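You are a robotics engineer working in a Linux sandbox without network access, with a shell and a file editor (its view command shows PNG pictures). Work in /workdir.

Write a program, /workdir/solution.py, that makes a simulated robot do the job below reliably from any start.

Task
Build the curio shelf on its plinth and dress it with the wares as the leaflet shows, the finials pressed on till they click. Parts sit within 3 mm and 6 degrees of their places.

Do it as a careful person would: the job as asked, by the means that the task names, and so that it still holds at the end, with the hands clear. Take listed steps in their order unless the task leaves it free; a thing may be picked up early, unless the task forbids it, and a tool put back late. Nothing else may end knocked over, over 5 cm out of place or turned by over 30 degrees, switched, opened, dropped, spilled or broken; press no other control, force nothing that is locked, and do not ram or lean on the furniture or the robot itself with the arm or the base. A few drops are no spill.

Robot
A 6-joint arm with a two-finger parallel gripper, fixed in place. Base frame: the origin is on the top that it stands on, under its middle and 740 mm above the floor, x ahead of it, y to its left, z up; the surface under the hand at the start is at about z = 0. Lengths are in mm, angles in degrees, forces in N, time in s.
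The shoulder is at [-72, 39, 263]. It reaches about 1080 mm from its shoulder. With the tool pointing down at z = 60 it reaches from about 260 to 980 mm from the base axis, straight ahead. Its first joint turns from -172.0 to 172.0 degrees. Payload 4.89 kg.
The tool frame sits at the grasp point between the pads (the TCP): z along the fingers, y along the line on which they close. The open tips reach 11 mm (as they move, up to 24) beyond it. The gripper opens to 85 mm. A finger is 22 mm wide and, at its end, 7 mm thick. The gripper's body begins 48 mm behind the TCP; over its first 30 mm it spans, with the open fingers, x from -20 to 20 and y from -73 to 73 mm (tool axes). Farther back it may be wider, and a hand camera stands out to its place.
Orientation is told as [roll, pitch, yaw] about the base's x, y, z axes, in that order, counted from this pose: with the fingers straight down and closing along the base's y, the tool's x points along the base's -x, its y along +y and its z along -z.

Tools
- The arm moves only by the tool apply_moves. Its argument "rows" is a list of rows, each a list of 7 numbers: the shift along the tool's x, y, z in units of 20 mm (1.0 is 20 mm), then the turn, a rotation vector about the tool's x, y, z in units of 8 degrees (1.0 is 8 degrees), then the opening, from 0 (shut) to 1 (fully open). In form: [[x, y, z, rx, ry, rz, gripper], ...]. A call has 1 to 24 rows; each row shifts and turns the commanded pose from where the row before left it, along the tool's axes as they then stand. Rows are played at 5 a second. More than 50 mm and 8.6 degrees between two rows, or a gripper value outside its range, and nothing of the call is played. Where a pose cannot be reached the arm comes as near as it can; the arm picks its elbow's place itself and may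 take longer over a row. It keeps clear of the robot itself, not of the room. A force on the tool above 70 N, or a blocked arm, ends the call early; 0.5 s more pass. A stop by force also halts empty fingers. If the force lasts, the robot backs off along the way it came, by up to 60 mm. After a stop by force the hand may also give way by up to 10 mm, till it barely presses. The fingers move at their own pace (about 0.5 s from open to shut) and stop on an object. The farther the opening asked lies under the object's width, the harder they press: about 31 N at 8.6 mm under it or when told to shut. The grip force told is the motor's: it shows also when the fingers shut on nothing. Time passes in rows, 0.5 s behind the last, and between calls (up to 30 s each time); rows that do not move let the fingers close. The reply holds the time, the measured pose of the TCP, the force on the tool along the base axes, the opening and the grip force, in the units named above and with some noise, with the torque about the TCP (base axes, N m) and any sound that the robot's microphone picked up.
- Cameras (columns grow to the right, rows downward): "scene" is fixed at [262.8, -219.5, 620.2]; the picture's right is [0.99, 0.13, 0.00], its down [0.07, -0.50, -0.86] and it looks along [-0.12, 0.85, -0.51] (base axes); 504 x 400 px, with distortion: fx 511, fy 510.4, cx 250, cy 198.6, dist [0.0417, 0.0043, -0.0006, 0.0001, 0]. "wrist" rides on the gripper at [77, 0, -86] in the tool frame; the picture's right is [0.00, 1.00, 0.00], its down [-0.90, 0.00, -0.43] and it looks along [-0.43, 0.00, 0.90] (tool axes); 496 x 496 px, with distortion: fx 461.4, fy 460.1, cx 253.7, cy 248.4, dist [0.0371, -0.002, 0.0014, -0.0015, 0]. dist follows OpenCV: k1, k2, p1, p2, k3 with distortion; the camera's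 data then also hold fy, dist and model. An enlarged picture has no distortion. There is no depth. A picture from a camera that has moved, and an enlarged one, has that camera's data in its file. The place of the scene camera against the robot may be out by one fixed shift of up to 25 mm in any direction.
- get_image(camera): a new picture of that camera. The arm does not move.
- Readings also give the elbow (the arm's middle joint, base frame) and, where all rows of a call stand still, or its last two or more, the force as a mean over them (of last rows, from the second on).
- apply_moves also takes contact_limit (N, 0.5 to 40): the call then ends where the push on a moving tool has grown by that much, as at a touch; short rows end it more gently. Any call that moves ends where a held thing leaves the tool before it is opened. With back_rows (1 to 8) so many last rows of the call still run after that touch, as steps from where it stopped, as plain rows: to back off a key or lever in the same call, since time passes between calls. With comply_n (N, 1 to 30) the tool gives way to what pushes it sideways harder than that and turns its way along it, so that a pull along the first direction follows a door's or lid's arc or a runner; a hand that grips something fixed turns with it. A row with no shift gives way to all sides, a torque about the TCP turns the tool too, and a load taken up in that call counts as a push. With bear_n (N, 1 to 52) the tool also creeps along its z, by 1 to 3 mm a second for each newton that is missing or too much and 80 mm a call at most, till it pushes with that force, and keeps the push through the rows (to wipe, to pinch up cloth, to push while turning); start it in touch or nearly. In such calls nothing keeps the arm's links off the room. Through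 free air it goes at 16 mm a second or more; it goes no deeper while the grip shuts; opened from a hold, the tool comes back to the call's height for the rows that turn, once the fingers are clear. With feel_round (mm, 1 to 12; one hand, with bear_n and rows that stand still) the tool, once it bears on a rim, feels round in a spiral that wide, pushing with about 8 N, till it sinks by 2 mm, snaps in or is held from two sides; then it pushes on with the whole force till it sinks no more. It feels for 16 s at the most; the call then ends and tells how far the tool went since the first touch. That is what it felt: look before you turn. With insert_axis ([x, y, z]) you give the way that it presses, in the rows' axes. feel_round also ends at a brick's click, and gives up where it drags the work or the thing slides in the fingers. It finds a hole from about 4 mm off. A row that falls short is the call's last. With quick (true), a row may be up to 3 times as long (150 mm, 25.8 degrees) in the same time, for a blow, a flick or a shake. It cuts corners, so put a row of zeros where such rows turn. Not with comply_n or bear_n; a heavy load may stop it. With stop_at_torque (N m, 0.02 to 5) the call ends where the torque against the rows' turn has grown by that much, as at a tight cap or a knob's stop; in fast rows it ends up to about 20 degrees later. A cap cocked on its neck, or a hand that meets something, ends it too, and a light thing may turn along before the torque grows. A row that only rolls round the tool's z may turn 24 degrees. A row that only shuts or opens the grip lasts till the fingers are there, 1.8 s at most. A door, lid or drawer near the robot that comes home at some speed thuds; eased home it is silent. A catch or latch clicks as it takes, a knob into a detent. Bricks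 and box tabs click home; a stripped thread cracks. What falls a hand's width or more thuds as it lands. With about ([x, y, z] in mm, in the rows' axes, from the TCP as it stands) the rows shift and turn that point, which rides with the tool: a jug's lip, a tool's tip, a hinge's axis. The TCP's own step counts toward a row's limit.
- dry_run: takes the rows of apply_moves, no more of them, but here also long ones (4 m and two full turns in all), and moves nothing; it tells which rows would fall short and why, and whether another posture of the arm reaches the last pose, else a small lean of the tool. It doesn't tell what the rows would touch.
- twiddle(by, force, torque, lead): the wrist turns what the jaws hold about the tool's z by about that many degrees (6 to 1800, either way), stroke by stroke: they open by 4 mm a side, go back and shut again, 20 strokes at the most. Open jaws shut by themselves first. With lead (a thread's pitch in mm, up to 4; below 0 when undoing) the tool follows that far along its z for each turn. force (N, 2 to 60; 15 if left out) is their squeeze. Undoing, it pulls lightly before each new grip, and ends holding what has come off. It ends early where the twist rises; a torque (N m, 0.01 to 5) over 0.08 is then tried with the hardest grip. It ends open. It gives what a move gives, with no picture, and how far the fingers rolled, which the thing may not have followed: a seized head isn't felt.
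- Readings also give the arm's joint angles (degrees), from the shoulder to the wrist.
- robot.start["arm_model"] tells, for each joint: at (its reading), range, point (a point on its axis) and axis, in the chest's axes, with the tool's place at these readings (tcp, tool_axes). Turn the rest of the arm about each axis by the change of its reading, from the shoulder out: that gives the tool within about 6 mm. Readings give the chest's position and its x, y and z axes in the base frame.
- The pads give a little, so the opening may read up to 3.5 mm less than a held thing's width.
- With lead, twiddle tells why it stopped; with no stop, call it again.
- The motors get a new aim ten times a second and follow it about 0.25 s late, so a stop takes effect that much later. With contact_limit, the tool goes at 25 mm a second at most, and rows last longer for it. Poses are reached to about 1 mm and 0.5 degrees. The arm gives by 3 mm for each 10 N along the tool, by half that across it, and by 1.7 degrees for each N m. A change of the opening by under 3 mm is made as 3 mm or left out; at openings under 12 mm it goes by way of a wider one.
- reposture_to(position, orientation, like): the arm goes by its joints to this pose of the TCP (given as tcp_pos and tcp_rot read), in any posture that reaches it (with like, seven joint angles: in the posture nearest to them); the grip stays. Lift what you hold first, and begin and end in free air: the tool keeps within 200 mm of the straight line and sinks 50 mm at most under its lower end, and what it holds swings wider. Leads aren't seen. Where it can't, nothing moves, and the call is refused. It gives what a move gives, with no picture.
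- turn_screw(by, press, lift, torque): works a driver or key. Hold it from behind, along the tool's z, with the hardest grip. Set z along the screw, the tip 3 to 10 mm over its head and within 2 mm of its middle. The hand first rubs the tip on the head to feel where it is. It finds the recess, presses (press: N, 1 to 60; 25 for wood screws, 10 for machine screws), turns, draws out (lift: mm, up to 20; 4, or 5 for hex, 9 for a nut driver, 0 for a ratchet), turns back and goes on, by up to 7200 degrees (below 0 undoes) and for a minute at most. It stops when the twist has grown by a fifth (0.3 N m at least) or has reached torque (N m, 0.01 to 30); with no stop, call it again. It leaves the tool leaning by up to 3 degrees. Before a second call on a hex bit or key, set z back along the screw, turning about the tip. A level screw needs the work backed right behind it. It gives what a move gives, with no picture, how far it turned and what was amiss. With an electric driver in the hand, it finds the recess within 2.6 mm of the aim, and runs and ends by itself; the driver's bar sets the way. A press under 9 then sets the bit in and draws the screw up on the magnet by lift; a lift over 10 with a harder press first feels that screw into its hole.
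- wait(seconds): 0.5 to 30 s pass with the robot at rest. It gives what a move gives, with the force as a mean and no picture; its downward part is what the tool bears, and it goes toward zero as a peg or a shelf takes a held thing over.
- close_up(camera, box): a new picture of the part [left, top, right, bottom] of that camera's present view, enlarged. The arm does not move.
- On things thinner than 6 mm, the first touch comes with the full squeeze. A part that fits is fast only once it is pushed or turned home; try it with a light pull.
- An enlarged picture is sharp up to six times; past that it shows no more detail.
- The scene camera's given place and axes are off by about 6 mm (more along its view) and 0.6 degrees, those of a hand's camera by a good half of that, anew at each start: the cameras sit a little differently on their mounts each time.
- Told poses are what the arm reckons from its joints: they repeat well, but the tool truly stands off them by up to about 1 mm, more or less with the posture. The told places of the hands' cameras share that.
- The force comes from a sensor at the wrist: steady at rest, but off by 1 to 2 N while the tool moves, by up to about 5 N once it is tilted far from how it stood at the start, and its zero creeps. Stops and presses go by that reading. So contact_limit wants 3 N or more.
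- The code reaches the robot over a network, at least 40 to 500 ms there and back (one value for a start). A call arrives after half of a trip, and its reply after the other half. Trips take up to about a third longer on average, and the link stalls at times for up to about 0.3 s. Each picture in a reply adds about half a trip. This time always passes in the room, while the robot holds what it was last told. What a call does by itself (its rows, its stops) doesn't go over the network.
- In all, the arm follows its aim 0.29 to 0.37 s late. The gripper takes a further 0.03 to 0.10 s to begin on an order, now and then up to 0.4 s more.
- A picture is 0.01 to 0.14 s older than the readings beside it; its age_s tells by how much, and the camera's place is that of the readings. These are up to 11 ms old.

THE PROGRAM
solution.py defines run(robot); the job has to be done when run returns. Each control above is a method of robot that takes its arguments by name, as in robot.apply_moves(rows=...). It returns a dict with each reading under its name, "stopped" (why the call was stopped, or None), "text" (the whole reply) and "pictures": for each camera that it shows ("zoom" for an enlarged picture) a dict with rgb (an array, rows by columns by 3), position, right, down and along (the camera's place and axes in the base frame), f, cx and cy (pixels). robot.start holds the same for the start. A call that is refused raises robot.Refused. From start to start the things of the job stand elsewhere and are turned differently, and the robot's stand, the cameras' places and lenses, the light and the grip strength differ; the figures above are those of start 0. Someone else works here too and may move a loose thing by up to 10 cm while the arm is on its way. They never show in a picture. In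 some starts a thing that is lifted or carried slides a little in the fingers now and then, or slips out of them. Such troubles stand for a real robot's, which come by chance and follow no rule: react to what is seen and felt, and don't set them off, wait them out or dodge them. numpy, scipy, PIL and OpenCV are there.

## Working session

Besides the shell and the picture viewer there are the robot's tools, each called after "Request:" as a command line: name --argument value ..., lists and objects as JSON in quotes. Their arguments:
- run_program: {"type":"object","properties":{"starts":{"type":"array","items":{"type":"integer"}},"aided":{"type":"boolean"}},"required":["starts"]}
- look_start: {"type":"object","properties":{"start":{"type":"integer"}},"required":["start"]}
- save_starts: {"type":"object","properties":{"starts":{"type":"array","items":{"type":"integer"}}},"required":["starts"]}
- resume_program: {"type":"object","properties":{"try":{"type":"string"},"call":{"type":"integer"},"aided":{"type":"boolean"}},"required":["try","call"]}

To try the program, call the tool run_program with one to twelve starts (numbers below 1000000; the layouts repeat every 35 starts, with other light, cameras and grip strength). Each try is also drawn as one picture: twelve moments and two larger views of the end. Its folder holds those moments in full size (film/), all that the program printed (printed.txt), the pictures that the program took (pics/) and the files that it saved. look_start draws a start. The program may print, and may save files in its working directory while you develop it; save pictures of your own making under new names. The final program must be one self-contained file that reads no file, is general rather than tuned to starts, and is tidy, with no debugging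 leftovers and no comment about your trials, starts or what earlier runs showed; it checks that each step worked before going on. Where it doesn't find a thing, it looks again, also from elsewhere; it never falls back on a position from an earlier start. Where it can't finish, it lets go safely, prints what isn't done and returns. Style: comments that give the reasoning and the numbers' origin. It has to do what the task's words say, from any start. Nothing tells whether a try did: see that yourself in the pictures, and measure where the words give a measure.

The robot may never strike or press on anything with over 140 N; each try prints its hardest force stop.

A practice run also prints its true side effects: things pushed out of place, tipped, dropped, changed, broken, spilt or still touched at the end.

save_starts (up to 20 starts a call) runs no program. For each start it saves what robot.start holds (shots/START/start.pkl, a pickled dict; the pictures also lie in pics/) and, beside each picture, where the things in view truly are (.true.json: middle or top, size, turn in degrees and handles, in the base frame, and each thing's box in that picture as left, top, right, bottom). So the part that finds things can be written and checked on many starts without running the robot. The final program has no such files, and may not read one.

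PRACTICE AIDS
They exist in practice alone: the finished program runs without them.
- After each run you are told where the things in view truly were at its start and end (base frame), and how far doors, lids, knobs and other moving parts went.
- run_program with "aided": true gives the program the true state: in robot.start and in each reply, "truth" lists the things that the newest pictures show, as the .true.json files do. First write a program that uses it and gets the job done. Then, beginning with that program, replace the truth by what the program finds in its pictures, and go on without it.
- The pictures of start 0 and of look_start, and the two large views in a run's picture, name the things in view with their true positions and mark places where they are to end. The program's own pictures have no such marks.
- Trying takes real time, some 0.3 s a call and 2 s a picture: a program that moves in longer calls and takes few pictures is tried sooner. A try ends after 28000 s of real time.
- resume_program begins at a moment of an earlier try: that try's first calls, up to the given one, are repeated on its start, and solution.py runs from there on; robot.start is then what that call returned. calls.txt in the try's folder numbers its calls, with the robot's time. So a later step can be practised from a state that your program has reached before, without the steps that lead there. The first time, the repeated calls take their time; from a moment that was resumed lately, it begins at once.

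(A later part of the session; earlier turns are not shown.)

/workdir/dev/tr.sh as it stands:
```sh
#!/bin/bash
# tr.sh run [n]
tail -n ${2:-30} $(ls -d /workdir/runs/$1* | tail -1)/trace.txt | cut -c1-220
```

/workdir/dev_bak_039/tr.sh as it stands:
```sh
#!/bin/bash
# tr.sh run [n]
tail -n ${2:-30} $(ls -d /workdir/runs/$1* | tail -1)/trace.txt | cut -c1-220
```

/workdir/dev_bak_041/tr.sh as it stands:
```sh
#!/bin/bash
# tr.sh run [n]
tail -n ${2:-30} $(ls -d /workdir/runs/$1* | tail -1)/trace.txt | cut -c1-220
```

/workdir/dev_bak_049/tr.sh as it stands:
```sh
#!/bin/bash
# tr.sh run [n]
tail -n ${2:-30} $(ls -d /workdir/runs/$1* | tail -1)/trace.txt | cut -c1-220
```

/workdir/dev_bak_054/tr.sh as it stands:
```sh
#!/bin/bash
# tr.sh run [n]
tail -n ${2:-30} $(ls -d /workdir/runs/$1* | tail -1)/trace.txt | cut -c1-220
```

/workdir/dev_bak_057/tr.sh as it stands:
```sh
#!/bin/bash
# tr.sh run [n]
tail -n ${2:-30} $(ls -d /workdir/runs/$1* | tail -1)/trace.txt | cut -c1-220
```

Request:
run_program --starts '[123,109,130,131,132,133,134,135,136,137,138,139]' --aided true

```text
start 123: the program ran to its end; ended at 1394 s after 971 calls; force stops 0; side effects: none; picture: runs/057_start123/film.png
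truly, at the start (base frame, mm): shelf plinth middle [146.0, -458.0, 11.0], turned -1.0 degrees; medium upright middle [409.0, -296.0, 48.0], turned -74.0 degrees; medium upright middle [426.0, -357.0, 48.0], turned -74.0 degrees; tallest upright middle [391.0, -234.0, 73.0], turned -74.0 degrees; short upright middle [435.0, -388.0, 38.0], turned -74.0 degrees; tall upright middle [400.0, -265.0, 63.0], turned -74.0 degrees; short upright middle [417.0, -326.0, 38.0], turned -74.0 degrees; long shelf board middle [257.0, -826.0, 5.0], turned 97.0 degrees; short shelf board middle [375.0, -809.0, 5.0], turned -125.0 degrees; top shelf board middle [368.0, -563.0, 9.0], turned -90.0 degrees; show cup middle [279.0, -235.0, 14.0], turned -142.0 degrees; show cup middle [141.0, -267.0, 14.0], turned 105.0 degrees; show cup middle [126.0, -350.0, 14.0], turned -107.0 degrees; bud vase middle [291.0, -323.0, 40.0], turned 111.0 degrees; show teapot middle [80.0, -753.0, 25.0], turned -22.0 degrees; show teapot lid middle [372.0, -924.0, 14.0], turned -173.0 degrees
truly, at the end (base frame, mm): shelf plinth middle [146.0, -458.0, 11.0], turned -1.0 degrees; medium upright middle [25.0, -455.0, 52.0], turned -1.0 degrees; medium upright middle [146.0, -458.0, 52.0], turned 179.0 degrees; tallest upright middle [265.0, -461.0, 77.0], turned -1.0 degrees; short upright middle [197.0, -460.0, 162.0], turned -1.0 degrees; tall upright middle [54.0, -455.0, 137.0], turned 179.0 degrees; short upright middle [169.0, -459.0, 112.0], turned 179.0 degrees; long shelf board middle [98.0, -457.0, 87.0], turned -1.0 degrees; short shelf board middle [218.0, -460.0, 137.0], turned -1.0 degrees; top shelf board middle [422.0, -587.0, 9.0], turned -89.0 degrees; show cup middle [103.0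, -456.0, 103.0], turned -168.0 degrees; show cup middle [233.0, -460.0, 153.0], turned -169.0 degrees; show teapot middle [80.0, -753.0, 25.0], turned -22.0 degrees; show teapot lid middle [372.0, -924.0, 14.0], turned -173.0 degrees; brass finial middle [171.0, -612.0, 7.0], turned -60.0 degrees; brass finial middle [167.0, -916.0, 8.0], turned 119.0 degrees
Trying again: the top board isn't where it was.
Stopping: the top board is not to be seen.
Not in place: top board, left finial, right finial, teapot, lid.
calls 972 real 1342 cpu 240

start 109: the program ran to its end; ended at 1141 s after 704 calls; force stops 0; side effects: none; picture: runs/057_start109/film.png
truly, at the start (base frame, mm): shelf plinth middle [162.0, -504.0, 11.0], turned -11.0 degrees; medium upright middle [384.0, -325.0, 48.0], turned -75.0 degrees; medium upright middle [401.0, -387.0, 48.0], turned -75.0 degrees; tallest upright middle [367.0, -263.0, 73.0], turned -75.0 degrees; short upright middle [409.0, -417.0, 38.0], turned -75.0 degrees; tall upright middle [376.0, -294.0, 63.0], turned -75.0 degrees; short upright middle [392.0, -356.0, 38.0], turned -75.0 degrees; long shelf board middle [317.0, -764.0, 5.0], turned -87.0 degrees; short shelf board middle [405.0, -818.0, 5.0], turned -84.0 degrees; top shelf board middle [430.0, -586.0, 9.0], turned -89.0 degrees; show cup middle [123.0, -620.0, 14.0], turned 103.0 degrees; show cup middle [200.0, -384.0, 14.0], turned -59.0 degrees; show cup middle [204.0, -643.0, 14.0], turned -59.0 degrees; bud vase middle [212.0, -296.0, 40.0], turned 68.0 degrees; show teapot middle [59.0, -768.0, 25.0], turned 59.0 degrees; show teapot lid middle [239.0, -874.0, 14.0], turned 171.0 degrees
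truly, at the end (base frame, mm): shelf plinth middle [162.0, -504.0, 11.0], turned -11.0 degrees; medium upright middle [44.0, -482.0, 52.0], turned -11.0 degrees; medium upright middle [162.0, -504.0, 52.0], turned -11.0 degrees; tallest upright middle [280.0, -526.0, 77.0], turned -11.0 degrees; short upright middle [212.0, -514.0, 162.0], turned -11.0 degrees; tall upright middle [71.0, -488.0, 137.0], turned 169.0 degrees; short upright middle [185.0, -509.0, 112.0], turned -11.0 degrees; long shelf board middle [114.0, -496.0, 87.0], turned -11.0 degrees; short shelf board middle [233.0, -518.0, 137.0], turned -11.0 degrees; top shelf board middle [141.0, -501.0, 191.0], turned -11.0 degrees; show cup middle [102.0, -494.0, 33.0], turned 151.0 degrees; show cup middle [118.0, -496.0, 103.0], turned -146.0 degrees; show cup middle [248.0, -521.0, 153.0], turned 173.0 degrees; bud vase middle [223.0, -515.0, 59.0], turned 118.0 degrees; show teapot middle [135.0, -500.0, 214.0], turned -11.0 degrees; show teapot lid middle [141.0, -501.0, 243.0], turned 159.0 degrees
The shelf is built and dressed.
calls 705 real 1129 cpu 136

start 130: the program ran to its end; ended at 1262 s after 705 calls; force stops 0; side effects: none; picture: runs/057_start130/film.png
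truly, at the start (base frame, mm): shelf plinth middle [546.0, -152.0, 11.0], turned -43.0 degrees; medium upright middle [374.0, 107.0, 48.0], turned -30.0 degrees; medium upright middle [429.0, 75.0, 48.0], turned -30.0 degrees; tallest upright middle [318.0, 139.0, 73.0], turned -30.0 degrees; short upright middle [457.0, 59.0, 38.0], turned -30.0 degrees; tall upright middle [346.0, 123.0, 63.0], turned -30.0 degrees; short upright middle [402.0, 91.0, 38.0], turned -30.0 degrees; long shelf board middle [784.0, -306.0, 5.0], turned -68.0 degrees; short shelf board middle [948.0, -187.0, 5.0], turned -121.0 degrees; top shelf board middle [637.0, -23.0, 9.0], turned -43.0 degrees; show cup middle [417.0, -238.0, 14.0], turned -168.0 degrees; show cup middle [287.0, -126.0, 14.0], turned -127.0 degrees; show cup middle [544.0, 281.0, 14.0], turned -151.0 degrees; bud vase middle [234.0, -45.0, 40.0], turned -56.0 degrees; show teapot middle [533.0, -442.0, 25.0], turned 56.0 degrees; show teapot lid middle [715.0, -189.0, 14.0], turned -25.0 degrees
truly, at the end (base frame, mm): shelf plinth middle [546.0, -152.0, 11.0], turned -43.0 degrees; medium upright middle [459.0, -70.0, 52.0], turned 137.0 degrees; medium upright middle [546.0, -153.0, 52.0], turned -43.0 degrees; tallest upright middle [634.0, -234.0, 77.0], turned -43.0 degrees; short upright middle [584.0, -188.0, 162.0], turned -43.0 degrees; tall upright middle [479.0, -90.0, 137.0], turned -43.0 degrees; long shelf board middle [511.0, -120.0, 87.0], turned -43.0 degrees; short shelf board middle [600.0, -202.0, 137.0], turned -43.0 degrees; top shelf board middle [532.0, -138.0, 191.0], turned -43.0 degrees; show cup middle [515.0, -123.0, 103.0], turned -89.0 degrees; show cup middle [611.0,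 -212.0, 153.0], turned 126.0 degrees; bud vase middle [591.0, -195.0, 59.0], turned 100.0 degrees; show teapot middle [527.0, -134.0, 214.0], turned -44.0 degrees; show teapot lid middle [530.0, -138.0, 243.0], turned -28.0 degrees; brass finial middle [598.0, -200.0, 204.0], turned -69.0 degrees; brass finial middle [466.0, -77.0, 204.0], turned -45.0 degrees
The shelf is built and dressed.
calls 706 real 1235 cpu 167

start 131: the program ran to its end; ended at 1043 s after 705 calls; force stops 0; side effects: none; picture: runs/057_start131/film.png
truly, at the start (base frame, mm): shelf plinth middle [603.0, -237.0, 11.0], turned -44.0 degrees; medium upright middle [460.0, 54.0, 48.0], turned -38.0 degrees; medium upright middle [510.0, 14.0, 48.0], turned -38.0 degrees; tallest upright middle [410.0, 93.0, 73.0], turned -38.0 degrees; short upright middle [535.0, -6.0, 38.0], turned -38.0 degrees; tall upright middle [435.0, 74.0, 63.0], turned -38.0 degrees; short upright middle [485.0, 34.0, 38.0], turned -38.0 degrees; long shelf board middle [875.0, -319.0, 5.0], turned -43.0 degrees; short shelf board middle [801.0, -554.0, 5.0], turned -57.0 degrees; top shelf board middle [704.0, -143.0, 9.0], turned -35.0 degrees; show cup middle [369.0, -268.0, 14.0], turned -160.0 degrees; show cup middle [447.0, -324.0, 14.0], turned 112.0 degrees; show cup middle [639.0, 168.0, 14.0], turned 43.0 degrees; bud vase middle [383.0, -151.0, 40.0], turned 30.0 degrees; show teapot middle [621.0, -601.0, 25.0], turned 179.0 degrees; show teapot lid middle [812.0, -439.0, 14.0], turned -147.0 degrees
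truly, at the end (base frame, mm): shelf plinth middle [603.0, -237.0, 11.0], turned -44.0 degrees; medium upright middle [518.0, -153.0, 52.0], turned 136.0 degrees; medium upright middle [603.0, -237.0, 52.0], turned -44.0 degrees; tallest upright middle [689.0, -320.0, 77.0], turned -44.0 degrees; short upright middle [640.0, -272.0, 162.0], turned -44.0 degrees; tall upright middle [538.0, -172.0, 137.0], turned -44.0 degrees; short upright middle [620.0, -253.0, 112.0], turned -44.0 degrees; long shelf board middle [569.0, -203.0, 87.0], turned -44.0 degrees; short shelf board middle [655.0, -287.0, 137.0], turned -44.0 degrees; top shelf board middle [589.0, -221.0, 191.0], turned -45.0 degrees; show cup middle [572.0, -206.0, 103.0], turned -71.0 degrees; show cup middle [665.0, -297.0, 153.0], turned 14.0 degrees; bud vase middle [647.0, -280.0, 59.0], turned 50.0 degrees; show teapot middle [584.0, -217.0, 214.0], turned -45.0 degrees; show teapot lid middle [587.0, -221.0, 243.0], turned -140.0 degrees; brass finial middle [653.0, -285.0, 204.0], turned 158.0 degrees
The shelf is built and dressed.
calls 706 real 1084 cpu 143

start 132: the program ran to its end; ended at 630 s after 384 calls; force stops 0; side effects: none; picture: runs/057_start132/film.png
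truly, at the start (base frame, mm): shelf plinth middle [262.0, -525.0, 11.0], turned -99.0 degrees; medium upright middle [385.0, -234.0, 48.0], turned -90.0 degrees; medium upright middle [385.0, -298.0, 48.0], turned -90.0 degrees; tallest upright middle [385.0, -170.0, 73.0], turned -90.0 degrees; short upright middle [385.0, -330.0, 38.0], turned -90.0 degrees; tall upright middle [385.0, -202.0, 63.0], turned -90.0 degrees; short upright middle [385.0, -266.0, 38.0], turned -90.0 degrees; long shelf board middle [268.0, -797.0, 5.0], turned -117.0 degrees; short shelf board middle [397.0, -766.0, 5.0], turned -75.0 degrees; top shelf board middle [420.0, -492.0, 9.0], turned 81.0 degrees; show cup middle [468.0, -95.0, 14.0], turned 79.0 degrees; show cup middle [88.0, -237.0, 14.0], turned 24.0 degrees; show cup middle [262.0, -281.0, 14.0], turned -155.0 degrees; bud vase middle [176.0, -310.0, 40.0], turned -88.0 degrees; show teapot middle [117.0, -515.0, 25.0], turned 141.0 degrees; show teapot lid middle [70.0, -665.0, 14.0], turned 131.0 degrees
truly, at the end (base frame, mm): shelf plinth middle [262.0, -525.0, 11.0], turned -99.0 degrees; medium upright middle [281.0, -407.0, 52.0], turned 81.0 degrees; medium upright middle [261.0, -526.0, 52.0], turned -99.0 degrees; tallest upright middle [242.0, -644.0, 77.0], turned -99.0 degrees; short upright middle [385.0, -330.0, 38.0], turned -90.0 degrees; tall upright middle [276.0, -435.0, 137.0], turned -100.0 degrees; short upright middle [385.0, -266.0, 38.0], turned -90.0 degrees; long shelf board middle [269.0, -478.0, 87.0], turned -99.0 degrees; short shelf board middle [397.0, -766.0, 5.0], turned -75.0 degrees; top shelf board middle [420.0, -492.0, 9.0], turned 81.0 degrees; show cup middle [271.0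, -467.0, 33.0], turned 28.0 degrees; show cup middle [551.0, -93.0, 14.0], turned -29.0 degrees; show cup middle [262.0, -281.0, 14.0], turned -155.0 degrees; bud vase middle [252.0, -587.0, 59.0], turned -51.0 degrees; show teapot middle [117.0, -515.0, 25.0], turned 141.0 degrees; show teapot lid middle [70.0, -665.0, 14.0], turned 131.0 degrees
Trying again: there is no clear way for the arm.
Trying again: there is no clear way for the arm.
Trying again: the white cup has slid too far in the fingers.
Trying again: there is no place to put down the white cup.
Trying again: there is no place to put down the white cup.
Trying again: there is no place to put down the white cup.
Trying again: there is no place to put down the white cup.
Trying again: there is no place to put down the white cup.
Trying again: there is no place to put down the white cup.
Trying again: there is no place to put down the white cup.
Stopping: the white cup couldn't be put in its place.
Not in place: white cup, lower short upright, short board, upper short upright, blue cup, top board, left finial, right finial, teapot, lid.
calls 385 real 597 cpu 69

start 133: the program ran to its end; ended at 1173 s after 739 calls; force stops 0; side effects: none; picture: runs/057_start133/film.png
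truly, at the start (base frame, mm): shelf plinth middle [245.0, 592.0, 11.0], turned 42.0 degrees; medium upright middle [-64.0, 506.0, 48.0], turned 38.0 degrees; medium upright middle [-13.0, 545.0, 48.0], turned 38.0 degrees; tallest upright middle [-114.0, 467.0, 73.0], turned 38.0 degrees; short upright middle [13.0, 565.0, 38.0], turned 38.0 degrees; tall upright middle [-89.0, 487.0, 63.0], turned 38.0 degrees; short upright middle [-38.0, 526.0, 38.0], turned 38.0 degrees; long shelf board middle [392.0, 830.0, 5.0], turned 21.0 degrees; short shelf board middle [279.0, 976.0, 5.0], turned 135.0 degrees; top shelf board middle [120.0, 698.0, 9.0], turned 45.0 degrees; show cup middle [228.0, 303.0, 14.0], turned 55.0 degrees; show cup middle [296.0, 373.0, 14.0], turned 148.0 degrees; show cup middle [118.0, 385.0, 14.0], turned -137.0 degrees; bud vase middle [92.0, 272.0, 40.0], turned -135.0 degrees; show teapot middle [530.0, 597.0, 25.0], turned 144.0 degrees; show teapot lid middle [363.0, 517.0, 14.0], turned 170.0 degrees
truly, at the end (base frame, mm): shelf plinth middle [245.0, 592.0, 11.0], turned 42.0 degrees; medium upright middle [155.0, 513.0, 52.0], turned -139.0 degrees; medium upright middle [245.0, 592.0, 52.0], turned 41.0 degrees; tallest upright middle [335.0, 672.0, 77.0], turned 42.0 degrees; short upright middle [285.0, 626.0, 162.0], turned 41.0 degrees; tall upright middle [176.0, 532.0, 137.0], turned 41.0 degrees; short upright middle [263.0, 608.0, 112.0], turned 41.0 degrees; long shelf board middle [209.0, 561.0, 87.0], turned 41.0 degrees; short shelf board middle [300.0, 640.0, 137.0], turned 42.0 degrees; top shelf board middle [230.0, 579.0, 191.0], turned 41.0 degrees; show cup middle [212.0, 564.0, 103.0], turned -49.0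 degrees; show cup middle [312.0, 651.0, 153.0], turned -137.0 degrees; bud vase middle [291.0, 634.0, 59.0], turned -33.0 degrees; show teapot middle [225.0, 574.0, 214.0], turned 40.0 degrees; show teapot lid middle [230.0, 578.0, 243.0], turned -170.0 degrees; brass finial middle [298.0, 638.0, 204.0], turned 31.0 degrees
The shelf is built and dressed.
calls 740 real 1092 cpu 143

start 134: the program ran to its end; ended at 1421 s after 782 calls; force stops 0; side effects: none; picture: runs/057_start134/film.png
truly, at the start (base frame, mm): shelf plinth middle [284.0, -546.0, 11.0], turned -90.0 degrees; medium upright middle [329.0, -231.0, 48.0], turned -88.0 degrees; medium upright middle [331.0, -295.0, 48.0], turned -88.0 degrees; tallest upright middle [327.0, -167.0, 73.0], turned -88.0 degrees; short upright middle [332.0, -327.0, 38.0], turned -88.0 degrees; tall upright middle [328.0, -199.0, 63.0], turned -88.0 degrees; short upright middle [330.0, -263.0, 38.0], turned -88.0 degrees; long shelf board middle [370.0, -775.0, 5.0], turned -90.0 degrees; short shelf board middle [450.0, -750.0, 5.0], turned -90.0 degrees; top shelf board middle [429.0, -492.0, 9.0], turned -98.0 degrees; show cup middle [172.0, -526.0, 14.0], turned 49.0 degrees; show cup middle [67.0, -371.0, 14.0], turned -96.0 degrees; show cup middle [149.0, -361.0, 14.0], turned 36.0 degrees; bud vase middle [419.0, -287.0, 40.0], turned -119.0 degrees; show teapot middle [229.0, -888.0, 25.0], turned -171.0 degrees; show teapot lid middle [424.0, -907.0, 14.0], turned -118.0 degrees
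truly, at the end (base frame, mm): shelf plinth middle [284.0, -546.0, 11.0], turned -90.0 degrees; medium upright middle [284.0, -426.0, 52.0], turned 90.0 degrees; medium upright middle [284.0, -546.0, 52.0], turned -90.0 degrees; tallest upright middle [285.0, -666.0, 77.0], turned -90.0 degrees; short upright middle [285.0, -598.0, 162.0], turned -90.0 degrees; tall upright middle [284.0, -455.0, 137.0], turned -90.0 degrees; short upright middle [285.0, -570.0, 112.0], turned -90.0 degrees; long shelf board middle [284.0, -498.0, 87.0], turned -90.0 degrees; short shelf board middle [285.0, -620.0, 137.0], turned -90.0 degrees; top shelf board middle [285.0, -526.0, 191.0], turned -90.0 degrees; show cup middle [285.0, -486.0, 33.0], turned 59.0 degrees; show cup middle [285.0, -503.0, 103.0], turned -107.0 degrees; show cup middle [285.0, -635.0, 153.0], turned 25.0 degrees; bud vase middle [284.0, -609.0, 59.0], turned -149.0 degrees; show teapot middle [285.0, -520.0, 214.0], turned -90.0 degrees; show teapot lid middle [285.0, -526.0, 245.0], turned -172.0 degrees
Trying again: the lid doesn't seem to sit well.
The shelf is built and dressed.
calls 783 real 1350 cpu 189

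start 135: the program ran to its end; ended at 1453 s after 809 calls; force stops 0; side effects: none; picture: runs/057_start135/film.png
truly, at the start (base frame, mm): shelf plinth middle [547.0, -182.0, 11.0], turned -44.0 degrees; medium upright middle [431.0, 140.0, 48.0], turned -30.0 degrees; medium upright middle [486.0, 107.0, 48.0], turned -30.0 degrees; tallest upright middle [375.0, 172.0, 73.0], turned -30.0 degrees; short upright middle [513.0, 91.0, 38.0], turned -30.0 degrees; tall upright middle [403.0, 156.0, 63.0], turned -30.0 degrees; short upright middle [458.0, 123.0, 38.0], turned -30.0 degrees; long shelf board middle [785.0, -266.0, 5.0], turned -46.0 degrees; short shelf board middle [794.0, -165.0, 5.0], turned -47.0 degrees; top shelf board middle [608.0, -47.0, 9.0], turned -45.0 degrees; show cup middle [393.0, -184.0, 14.0], turned 105.0 degrees; show cup middle [330.0, -22.0, 14.0], turned 24.0 degrees; show cup middle [480.0, -277.0, 14.0], turned 12.0 degrees; bud vase middle [305.0, -128.0, 40.0], turned 47.0 degrees; show teapot lid middle [551.0, -330.0, 14.0], turned 86.0 degrees; brass finial middle [703.0, -308.0, 8.0], turned -126.0 degrees
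truly, at the end (base frame, mm): shelf plinth middle [547.0, -182.0, 11.0], turned -44.0 degrees; medium upright middle [461.0, -98.0, 52.0], turned 136.0 degrees; medium upright middle [547.0, -182.0, 52.0], turned -44.0 degrees; tallest upright middle [633.0, -265.0, 77.0], turned -44.0 degrees; short upright middle [585.0, -217.0, 162.0], turned -44.0 degrees; tall upright middle [481.0, -117.0, 137.0], turned -44.0 degrees; short upright middle [564.0, -198.0, 112.0], turned -44.0 degrees; long shelf board middle [513.0, -148.0, 87.0], turned -44.0 degrees; short shelf board middle [599.0, -232.0, 137.0], turned -44.0 degrees; top shelf board middle [533.0, -166.0, 191.0], turned -44.0 degrees; show cup middle [504.0, -139.0, 33.0], turned 121.0 degrees; show cup middle [517.0, -151.0, 103.0], turned 40.0 degrees; show cup middle [609.0, -241.0, 153.0], turned -10.0 degrees; bud vase middle [592.0, -224.0, 59.0], turned 169.0 degrees; show teapot middle [528.0, -162.0, 214.0], turned -45.0 degrees; show teapot lid middle [532.0, -167.0, 243.0], turned 48.0 degrees
Trying again: the right finial slipped out of the fingers.
Trying again: the right finial slipped out of the fingers.
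The shelf is built and dressed.
calls 810 real 1480 cpu 239

start 136: the program ran to its end; ended at 1616 s after 801 calls; force stops 0; side effects: none; picture: runs/057_start136/film.png
truly, at the start (base frame, mm): shelf plinth middle [499.0, -104.0, 11.0], turned 130.0 degrees; medium upright middle [468.0, 115.0, 48.0], turned -43.0 degrees; medium upright middle [515.0, 72.0, 48.0], turned -43.0 degrees; tallest upright middle [421.0, 159.0, 73.0], turned -43.0 degrees; short upright middle [539.0, 50.0, 38.0], turned -43.0 degrees; tall upright middle [444.0, 137.0, 63.0], turned -43.0 degrees; short upright middle [491.0, 94.0, 38.0], turned -43.0 degrees; long shelf board middle [778.0, -264.0, 5.0], turned -49.0 degrees; short shelf board middle [813.0, -177.0, 5.0], turned -45.0 degrees; top shelf board middle [627.0, -80.0, 9.0], turned -47.0 degrees; show cup middle [349.0, -123.0, 14.0], turned 134.0 degrees; show cup middle [515.0, 226.0, 14.0], turned -83.0 degrees; show cup middle [394.0, -211.0, 14.0], turned 149.0 degrees; show teapot middle [763.0, -434.0, 25.0], turned -51.0 degrees; show teapot lid middle [525.0, -366.0, 14.0], turned 63.0 degrees; brass finial middle [656.0, -256.0, 8.0], turned -154.0 degrees
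truly, at the end (base frame, mm): shelf plinth middle [499.0, -104.0, 11.0], turned 131.0 degrees; medium upright middle [577.0, -196.0, 52.0], turned 131.0 degrees; medium upright middle [499.0, -104.0, 52.0], turned -50.0 degrees; tallest upright middle [421.0, -13.0, 77.0], turned -49.0 degrees; short upright middle [465.0, -65.0, 162.0], turned -50.0 degrees; tall upright middle [558.0, -175.0, 137.0], turned -50.0 degrees; short upright middle [483.0, -86.0, 112.0], turned -50.0 degrees; long shelf board middle [530.0, -141.0, 87.0], turned 130.0 degrees; short shelf board middle [452.0, -49.0, 137.0], turned 130.0 degrees; top shelf board middle [512.0, -120.0, 191.0], turned -50.0 degrees; show cup middle [528.0, -138.0, 103.0], turned -133.0 degrees; show cup middle [442.0, -37.0, 153.0], turned 161.0 degrees; bud vase middle [459.0, -56.0, 59.0], turned -5.0 degrees; show teapot middle [516.0, -125.0, 214.0], turned 131.0 degrees; show teapot lid middle [511.0, -120.0, 243.0], turned 72.0 degrees; brass finial middle [570.0, -189.0, 204.0], turned -156.0 degrees
Trying again: the long board slipped out of the fingers.
Trying again: the short board slipped out of the fingers.
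The shelf is built and dressed.
calls 802 real 1467 cpu 197

start 137: the program ran to its end; ended at 1618 s after 820 calls; force stops 0; side effects: none; picture: runs/057_start137/film.png
truly, at the start (base frame, mm): shelf plinth middle [122.0, -517.0, 11.0], turned 11.0 degrees; medium upright middle [363.0, -314.0, 48.0], turned -85.0 degrees; medium upright middle [368.0, -378.0, 48.0], turned -85.0 degrees; tallest upright middle [357.0, -250.0, 73.0], turned -85.0 degrees; short upright middle [371.0, -410.0, 38.0], turned -85.0 degrees; tall upright middle [360.0, -282.0, 63.0], turned -85.0 degrees; short upright middle [366.0, -346.0, 38.0], turned -85.0 degrees; long shelf board middle [130.0, -777.0, 5.0], turned 4.0 degrees; short shelf board middle [372.0, -802.0, 5.0], turned -92.0 degrees; top shelf board middle [421.0, -598.0, 9.0], turned -95.0 degrees; show cup middle [44.0, -374.0, 14.0], turned -165.0 degrees; show cup middle [231.0, -328.0, 14.0], turned 93.0 degrees; show cup middle [323.0, -498.0, 14.0], turned 97.0 degrees; bud vase middle [172.0, -249.0, 40.0], turned 20.0 degrees; show teapot middle [270.0, -912.0, 25.0], turned -130.0 degrees; show teapot lid middle [305.0, -691.0, 14.0], turned -25.0 degrees
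truly, at the end (base frame, mm): shelf plinth middle [122.0, -517.0, 11.0], turned 11.0 degrees; medium upright middle [4.0, -539.0, 52.0], turned 11.0 degrees; medium upright middle [122.0, -517.0, 52.0], turned -169.0 degrees; tallest upright middle [240.0, -494.0, 77.0], turned -170.0 degrees; short upright middle [172.0, -507.0, 162.0], turned -169.0 degrees; tall upright middle [31.0, -534.0, 137.0], turned -169.0 degrees; short upright middle [145.0, -512.0, 112.0], turned -169.0 degrees; long shelf board middle [74.0, -526.0, 87.0], turned 11.0 degrees; short shelf board middle [193.0, -503.0, 137.0], turned 10.0 degrees; top shelf board middle [101.0, -520.0, 191.0], turned -169.0 degrees; show cup middle [63.0, -527.0, 33.0], turned -114.0 degrees; show cup middle [78.0, -525.0, 103.0], turned 21.0 degrees; show cup middle [208.0, -500.0, 153.0], turned 147.0 degrees; bud vase middle [182.0, -505.0, 59.0], turned -51.0 degrees; show teapot middle [95.0, -521.0, 214.0], turned 12.0 degrees; show teapot lid middle [99.0, -519.0, 243.0], turned -44.0 degrees
Trying again: the left finial slipped out of the fingers.
Trying again: the left finial slipped out of the fingers.
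Trying again: the right finial isn't where it was.
The shelf is built and dressed.
calls 821 real 1465 cpu 236

start 138: the program ran to its end; ended at 1230 s after 700 calls; force stops 0; side effects: none; picture: runs/057_start138/film.png
truly, at the start (base frame, mm): shelf plinth middle [488.0, -120.0, 11.0], turned -35.0 degrees; medium upright middle [414.0, 144.0, 48.0], turned -54.0 degrees; medium upright middle [452.0, 93.0, 48.0], turned -54.0 degrees; tallest upright middle [376.0, 196.0, 73.0], turned -54.0 degrees; short upright middle [471.0, 67.0, 38.0], turned -54.0 degrees; tall upright middle [395.0, 170.0, 63.0], turned -54.0 degrees; short upright middle [433.0, 119.0, 38.0], turned -54.0 degrees; long shelf board middle [776.0, -312.0, 5.0], turned -13.0 degrees; short shelf board middle [813.0, -177.0, 5.0], turned -45.0 degrees; top shelf board middle [621.0, -40.0, 9.0], turned -41.0 degrees; show cup middle [417.0, -321.0, 14.0], turned -77.0 degrees; bud vase middle [467.0, 225.0, 40.0], turned -38.0 degrees; show teapot middle [548.0, -495.0, 25.0], turned 144.0 degrees; show teapot lid middle [422.0, -222.0, 14.0], turned 117.0 degrees; brass finial middle [610.0, -252.0, 8.0], turned 111.0 degrees; brass finial middle [509.0, -362.0, 8.0], turned 163.0 degrees
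truly, at the end (base frame, mm): shelf plinth middle [488.0, -120.0, 11.0], turned -35.0 degrees; medium upright middle [389.0, -52.0, 52.0], turned 146.0 degrees; medium upright middle [488.0, -120.0, 52.0], turned -34.0 degrees; tallest upright middle [587.0, -187.0, 77.0], turned -35.0 degrees; short upright middle [530.0, -149.0, 162.0], turned -34.0 degrees; tall upright middle [412.0, -69.0, 137.0], turned -34.0 degrees; short upright middle [508.0, -133.0, 112.0], turned -34.0 degrees; long shelf board middle [448.0, -93.0, 87.0], turned -34.0 degrees; short shelf board middle [548.0, -161.0, 137.0], turned -35.0 degrees; top shelf board middle [471.0, -109.0, 191.0], turned -34.0 degrees; show cup middle [439.0, -86.0, 33.0], turned -67.0 degrees; show cup middle [452.0, -96.0, 103.0], turned 16.0 degrees; show cup middle [561.0, -170.0, 153.0], turned -89.0 degrees; bud vase middle [540.0, -155.0, 59.0], turned -70.0 degrees; show teapot middle [466.0, -105.0, 214.0], turned -35.0 degrees; show teapot lid middle [470.0, -109.0, 243.0], turned 136.0 degrees
The shelf is built and dressed.
calls 701 real 1171 cpu 160

start 139: the program ran to its end; ended at 1458 s after 726 calls; force stops 0; side effects: none; picture: runs/057_start139/film.png
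truly, at the start (base frame, mm): shelf plinth middle [269.0, -557.0, 11.0], turned -86.0 degrees; medium upright middle [411.0, -278.0, 48.0], turned -79.0 degrees; medium upright middle [423.0, -341.0, 48.0], turned -79.0 degrees; tallest upright middle [399.0, -215.0, 73.0], turned -79.0 degrees; short upright middle [430.0, -373.0, 38.0], turned -79.0 degrees; tall upright middle [405.0, -247.0, 63.0], turned -79.0 degrees; short upright middle [417.0, -310.0, 38.0], turned -79.0 degrees; long shelf board middle [370.0, -775.0, 5.0], turned -92.0 degrees; short shelf board middle [450.0, -750.0, 5.0], turned -90.0 degrees; top shelf board middle [391.0, -527.0, 9.0], turned -85.0 degrees; show cup middle [221.0, -339.0, 14.0], turned -133.0 degrees; show cup middle [316.0, -250.0, 14.0], turned -98.0 degrees; show cup middle [208.0, -246.0, 14.0], turned -163.0 degrees; bud vase middle [87.0, -473.0, 40.0], turned 174.0 degrees; show teapot middle [180.0, -789.0, 25.0], turned 104.0 degrees; show teapot lid middle [297.0, -843.0, 14.0], turned -112.0 degrees
truly, at the end (base frame, mm): shelf plinth middle [269.0, -557.0, 11.0], turned -86.0 degrees; medium upright middle [260.0, -438.0, 52.0], turned 94.0 degrees; medium upright middle [268.0, -557.0, 52.0], turned -86.0 degrees; tallest upright middle [277.0, -677.0, 77.0], turned -86.0 degrees; short upright middle [271.0, -609.0, 162.0], turned -86.0 degrees; tall upright middle [263.0, -466.0, 137.0], turned -86.0 degrees; short upright middle [270.0, -581.0, 112.0], turned -86.0 degrees; long shelf board middle [265.0, -509.0, 87.0], turned -86.0 degrees; short shelf board middle [273.0, -630.0, 137.0], turned -86.0 degrees; top shelf board middle [267.0, -537.0, 191.0], turned -87.0 degrees; show cup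 middle [265.0, -498.0, 33.0], turned -117.0 degrees; show cup middle [265.0, -513.0, 103.0], turned 35.0 degrees; show cup middle [275.0, -645.0, 153.0], turned -150.0 degrees; bud vase middle [273.0, -619.0, 59.0], turned -165.0 degrees; show teapot middle [266.0, -531.0, 214.0], turned -87.0 degrees; show teapot lid middle [266.0, -535.0, 243.0], turned -106.0 degrees
The shelf is built and dressed.
calls 727 real 1335 cpu 192
```

```bash
cd /workdir/dev; grep -n "TROUBLE\|near\|close\|FOUND\|==\|UPSET\|STOP" ../runs/057_start123/trace.txt | tail -32 | cut -c1-200; echo; ./tr.sh 057_start123 75 | head -60
```

```text
40:[124] close left finial [ 476.27 -932.13    6.74] 3
51:[124] FOUND left finial [ 478.99 -930.81    3.95] [-0.86  0.51 -0.  ] 0.61
52:[124] == left finial put_aside [ 490.29 -928.69    7.52] [ 177.66 -604.9     7.49] [-36.  94.   6.] [-29.  67. -36.]
61:[141] == left medium upright put_home [ 402.38 -294.29   18.  ] [  21.22 -452.32   21.85] [23. 85. 12.] [ -4. 114. -99.]
80:[171] == middle medium upright put_home [ 419.52 -355.95   18.  ] [ 142.33 -459.31   21.92] [-0. 90. 14.] [-0. 90. 85.]
96:[201] == tallest upright put_home [ 385.24 -232.62   18.  ] [ 266.68 -457.46   23.03] [-0. 90. 19.] [ -0.  90. -80.]
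121:[234] == red cup put_home [ 272.63 -232.72    0.38] [  81.47 -457.45   20.21] [  0.  90. -25.] [ 0. 90. 47.]
142:[262] == vase put_home [ 285.25 -320.18    0.11] [ 208.05 -455.62   20.9 ] [-0. 90. -7.] [ -0.  90. -57.]
166:[291] == long board put_home [ 252.1  -822.05    0.11] [  93.22 -456.46   83.2 ] [-0. 90. -2.] [-0. 90. 78.]
185:[323] == tall upright put_home [ 393.81 -263.46   18.  ] [  55.82 -453.24   93.37] [-11.  94.  20.] [ -2. 102.  80.]
208:[356] == white cup put_home [ 141.02 -261.24    0.35] [ 104.38 -453.62   91.01] [  9.  98. 141.] [ -7. 100.  54.]
234:[386] == lower short upright put_home [ 410.95 -325.12   18.  ] [ 170.44 -453.75   92.9 ] [-0. 90. 15.] [ 0. 90. 88.]
266:[422] == short board put_home [ 370.1  -806.25    0.35] [ 220.34 -456.27  133.17] [-0. 90. 48.] [ -0.  90. -85.]
286:[456] == upper short upright put_home [ 428.09 -386.78   18.  ] [ 193.29 -460.4   143.45] [-0. 90. 14.] [  0.  90. -89.]
313:[491] == blue cup put_home [ 120.8  -345.56    0.56] [ 229.06 -461.81  140.35] [-0. 90.  7.] [ 0. 90. 86.]
385:[579] == top board put_home [ 362.33 -559.79    0.22] [ 126.69 -453.8   183.9 ] [ 0. 90. 16.] [-0. 90. 83.]
387:[582] TROUBLE the top board isn't where it was 
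388:[595] near top board [ 362.34 -559.83    9.22] 4
449:[667] close top board [ 421.58 -580.95   15.28] 4
458:[728] near top board [ 416.37 -583.78    9.29] 4
470:[740] close top board [ 424.26 -587.55    6.86] 4
478:[752] close top board [ 420.18 -579.42   15.17] 4
483:[764] close top board [ 424.37 -604.55    6.6 ] 4
488:[776] near top board [ 416.84 -628.72    9.19] 4
500:[788] near top board [ 416.07 -537.73    9.24] 4
512:[800] close top board [ 424.53 -608.93    6.59] 4
521:[812] near top board [ 362.34 -559.83    9.22] 4
582:[884] close top board [ 418.38 -580.75   15.59] 4
589:[945] near top board [ 416.44 -583.37    9.33] 4
601:[957] near top board [ 416.96 -628.79    9.23] 4
613:[969] near top board [ 416.1  -537.81    9.33] 4
625:[969] STOP 

[844] dry run fails
[845] dry run fails
[846] dry run fails
[847] dry run fails
[848] dry run fails
[849] dry run fails
[850] dry run fails
[851] dry run fails
[852] dry run fails
[853] dry run fails
[854] dry run fails
[855] dry run fails
[856] dry run fails
[857] dry run fails
[858] dry run fails
[859] dry run fails
[860] dry run fails
[861] dry run fails
[862] dry run fails
[863] dry run fails
[872] SHELF [-2.59 -2.64 -0.14  0.08 -0.05  0.18] 0.50 0.8618545 11343.02
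[872]   anyhow [ 424.44 -586.71    3.74] [-0.   -0.01  1.  ] 0.63 0.96459717 4268.53 False
[872]   anyhow [ 424.22 -568.52    4.12] [0.   0.01 1.  ] 0.40 0.9230849 4261.57 False
[872]   anyhow [ 424.92 -605.45    5.77] [ 0.03 -0.    1.  ] 0.39 0.9258043 4211.87 False
[872]   anyhow [ 424.17 -561.48    4.09] [0.   0.01 1.  ] 0.40 0.90294904 4260.20 False
[872]   anyhow [ 418.38 -580.75   15.59] [ 0.    0.16 -0.99] 0.39 0.898328 3734.24 True
[872]   anyhow [ 424.68 -606.78   -3.79] [-0.    0.01 -1.  ] 0.45 0.92251855 3507.85 False
[872]   anyhow [ 420.61 -599.72   18.71] [-0.01  0.07  1.  ] 0.34 0.8930644 4262.48 False
[872]   anyhow [ 422.61 -600.03   11.39] [0.09 0.03 1.  ] 0.35 0.939021 4241.13 False
[872]   anyhow [ 419.85 -588.91   21.22] [-0.   0.1  1. ] 0.39 0.9128317 4249.83 False
[872]   anyhow [ 424.67 -611.92    4.15] [-0.   -0.01  1.  ] 0.41 0.9040371 4220.99 False
[884] close top board [ 418.38 -580.75   15.59] 4
[884]   anyhow [ 420.83 -580.42   15.18] [-0.02  0.22 -0.97] 0.24 0.8924654 3538.61 False
[884]   anyhow [ 422.46 -581.97   15.41] [-0.05  0.2  -0.98] 0.26 0.90533394 3512.11 False
[884]   anyhow [ 419.56 -586.1     3.32] [0.   0.02 1.  ] 0.50 0.95601547 4059.72 False
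[884]   anyhow [ 423.25 -567.31    5.12] [ 0.02 -0.02  1.  ] 0.31 0.92299193 4187.17 False
[884]   anyhow [ 424.08 -599.89    6.52] [0.   0.01 1.  ] 0.30 0.932669 4137.62 True
[884]   anyhow [ 422.71 -603.19   -4.43] [ 0.   -0.03 -1.  ] 0.33 0.93504775 3411.87 False
[945] near top board [ 416.44 -583.37    9.33] 4
[945]   check plinth 1.36 0.56 0.96169037 1257.06
[945]   anyhow [ 422.91 -586.15    2.22] [0.   0.05 1.  ] 0.57 0.9655066 4250.04 False
[945]   anyhow [ 423.19 -589.77    3.06] [ 0.   -0.03  1.  ] 0.53 0.96901476 4249.97 False
[945]   anyhow [ 420.89 -588.84    4.54] [ 0.04 -0.15  0.99] 0.45 0.9607952 4229.58 False
[945]   anyhow [ 419.61 -587.56    2.21] [ 0.09  0.07 -0.99] 0.45 0.9539128 3520.41 False
[945]   anyhow [ 423.37 -568.99    4.02] [ 0.02 -0.02  1.  ] 0.38 0.9271894 4247.20 False
[945]   anyhow [ 420.27 -585.11    6.33] [ 0.09 -0.06 -0.99] 0.45 0.9345502 3544.27 False
[945]   anyhow [ 424.08 -567.94   -1.82] [-0.01  0.01 -1.  ] 0.41 0.92311174 3548.29 False
[945]   anyhow [ 423.15 -599.85   -5.23] [ 0.06 -0.02 -1.  ] 0.41 0.95037484 3544.40 False
[945]   anyhow [ 423.93 -606.92    4.43] [-0.02  0.02  1.  ] 0.35 0.92251956 4256.02 False
[945]   anyhow [ 422.74 -565.55    1.41] [-0.   -0.12  0.99] 0.37 0.92448336 4244.37 False
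[957] near top board [ 416.96 -628.79    9.23] 4
[957]   check plinth 1.46 0.56 0.9830836 977.84
[957]   anyhow [ 419.55 -587.04    2.16] [ 0.04 -0.04  1.  ] 0.55 0.9542877 4269.68 False
[957]   anyhow [ 419.02 -582.41    3.34] [0.02 0.03 1.  ] 0.51 0.960314 4204.86 False
[957]   anyhow [ 417.22 -586.06    7.75] [-0.06 -0.01  1.  ] 0.49 0.9364427 4190.13 False
[957]   anyhow [ 418.63 -604.29    4.76] [ 0.01 -0.02  1.  ] 0.35 0.9168508 4259.30 False
[957]   anyhow [ 419.51 -563.04    1.14] [-0.   0.1  1. ] 0.38 0.91834843 4189.04 False
[957]   anyhow [ 426.06 -566.52    2.91] [-0.05  0.   -1.  ] 0.34 0.8931332 3535.67 False
[957]   anyhow [ 418.2  -564.88    4.93] [-0.01  0.02  1.  ] 0.35 0.91945297 4189.27 False
[957]   anyhow [ 407.16 -583.04   21.75] [-0.03  0.84  0.54] 0.33 0.94823873 4053.11 False
```

```bash
cd /workdir/dev; grep -n "" ../runs/057_start132/trace.txt | sed -n '/== tall upright/,$p' | cut -c1-200 | tail -75
```

```text
177:[300]  down 0.27 [-1.47  0.03 -0.27 -0.02 -0.19  0.15] [-0.88  0.69  3.71] 12
178:[303]  shelf [ 0.11  0.19  0.12  0.02 -0.   -0.  ] 0.89 0.9883721 1477.51
179:[303]  bearer [ 0.03  0.17  0.03  0.   -0.01  0.04] 0.80 1.0 631.27
180:[303]  placed [ 0.39 -0.33 -0.48  0.08  0.1  -0.2 ] 0.85 1.0 435.22
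181:[306]  refit white cup [-0.23  1.   -0.03 -0.02  0.    0.  ] 0.56 0.98849416 318.69
182:[306]  refit blue cup [ 0.6  -0.15  0.05 -0.    0.01  0.01] 0.88 0.95179737 336.61
183:[306]  refit left finial [ 0.  0.  0.  0. -0.  0.] 0.00 0.00 0.00
184:[306] == white cup put_home [  88.24 -236.05   -0.04] [ 268.35 -480.21   89.81] [ 20. 103. -31.] [24. 87.  6.]
185:[307] dry run fails
186:[308] dry run fails
187:[309] dry run fails
188:[310] dry run fails
189:[311] dry run fails
190:[312] dry run fails
191:[313] dry run fails
192:[314] dry run fails
193:[315] dry run fails
194:[316] dry run fails
195:[317] dry run fails
196:[318] dry run fails
197:[318] TROUBLE there is no clear way for the arm 
198:[322]  refit white cup [-0.04  0.25 -0.01 -0.01  0.01 -0.  ] 0.57 0.9917087 318.75
199:[322]  refit blue cup [-0.08  0.03  0.04 -0.01 -0.01  0.06] 0.93 0.95017844 336.25
200:[322] == white cup put_home [  88.2  -235.8    -0.05] [ 268.35 -480.21   89.81] [ 20. 103. 149.] [  19.   75. -142.]
201:[323] dry run fails
202:[324] dry run fails
203:[325] dry run fails
204:[326] dry run fails
205:[327] dry run fails
206:[328] dry run fails
207:[329] dry run fails
208:[330] dry run fails
209:[331] dry run fails
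210:[332] dry run fails
211:[333] dry run fails
212:[334] dry run fails
213:[334] TROUBLE there is no clear way for the arm 
214:[338]  refit white cup [ 0.12 -0.15  0.    0.    0.01 -0.  ] 0.55 0.9920747 322.62
215:[341]  refit blue cup [ 0.16 -0.17  0.05 -0.01 -0.    0.02] 0.93 0.94597733 335.92
216:[341] == white cup put_home [  88.32 -236.77    0.29] [ 268.35 -480.21   89.81] [ 50. 108. -14.] [52. 86.  3.]
217:[345]  refit white cup [-0.46 -0.21  0.43 -0.09 -0.08 -0.02] 0.86 1.0 311.56
218:[348]  refit white cup [-0.04  0.14  0.47 -0.    0.01  0.18] 0.81 1.0 283.24
219:[348]  at grip [-0.41 -0.12  0.21  0.1   0.01  0.06]
220:[349]  gap 46.80 48 [ 0.41  0.32 -0.35]
221:[351]  held [-0.47 -0.39 -0.03 -0.09  0.05  0.02] 0.82 1.0 190.40
222:[352] dry run fails
223:[353] dry run fails
224:[356]  held [-0.05  0.09  0.29  0.13  0.03  0.03] 0.79 0.9889872 190.23
225:[356]  shelf [ 0.87 -1.04  0.26  0.02  0.01  0.04] 0.96 0.9786124 464.83
226:[356]  bearer [ 0.    0.51 -0.03 -0.   -0.   -0.14] 1.00 0.93600315 33.87
227:[356]  miss [-0.1   0.83 17.44  0.41 -0.27 -0.  ]
228:[358]  held [  1.14  -3.19   0.91 -11.11  -4.09   0.03] 0.95 0.9916191 189.36
229:[358]  shelf [ 0.3  -0.21 -0.04  0.02  0.   -0.09] 0.96 0.9183673 412.29
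230:[358]  bearer [ 0.    0.16 -0.02 -0.   -0.   -0.12] 1.00 0.98994255 31.27
231:[358]  miss [  0.32  -3.45   1.48 -11.13  -4.09   0.  ]
232:[358] TROUBLE the white cup has slid too far in the fingers 
233:[360]  held [ 0.08  0.08 -0.02 -0.18 -0.13  0.  ] 0.89 0.99643624 186.53
234:[360] TROUBLE there is no place to put down the white cup 
235:[362]  held [ 0.06 -0.12  0.   -0.22 -0.05  0.02] 0.91 0.99493366 174.22
236:[362] TROUBLE there is no place to put down the white cup 
237:[364]  held [ 0.09  0.02  0.08 -0.13 -0.04  0.01] 0.89 1.0 208.67
238:[364] TROUBLE there is no place to put down the white cup 
239:[366]  held [-0.01  0.04 -0.12 -0.13 -0.04  0.01] 0.87 0.99959886 188.19
240:[366] TROUBLE there is no place to put down the white cup 
241:[368]  held [ 0.01  0.13 -0.04  0.07  0.01  0.  ] 0.89 0.9973853 217.38
242:[368] TROUBLE there is no place to put down the white cup 
243:[370]  held [ 0.02 -0.02 -0.05 -0.07 -0.02  0.01] 0.91 0.99691266 217.38
244:[370] TROUBLE there is no place to put down the white cup 
245:[372]  held [ 0.02 -0.04 -0.05 -0.11 -0.02  0.  ] 0.88 0.99680823 217.34
246:[372] TROUBLE there is no place to put down the white cup 
247:[373] STOP 
248:[374]  held [-2.59  6.96 -4.93 13.46  4.89 -0.02] 0.95 1.0 203.68
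249:[378]  held [-0.14 -0.32  0.39  0.1   0.06  0.02] 1.00 1.0 207.66
250:[379]  aside [-0.65 -0.17  1.75  0.12  0.33  0.05] [-0.8 -0.1 -0.8]
251:[382]  refit white cup [-0.16 -1.61  0.63 -0.01  0.02  0.07] 0.99 1.0 305.43
```

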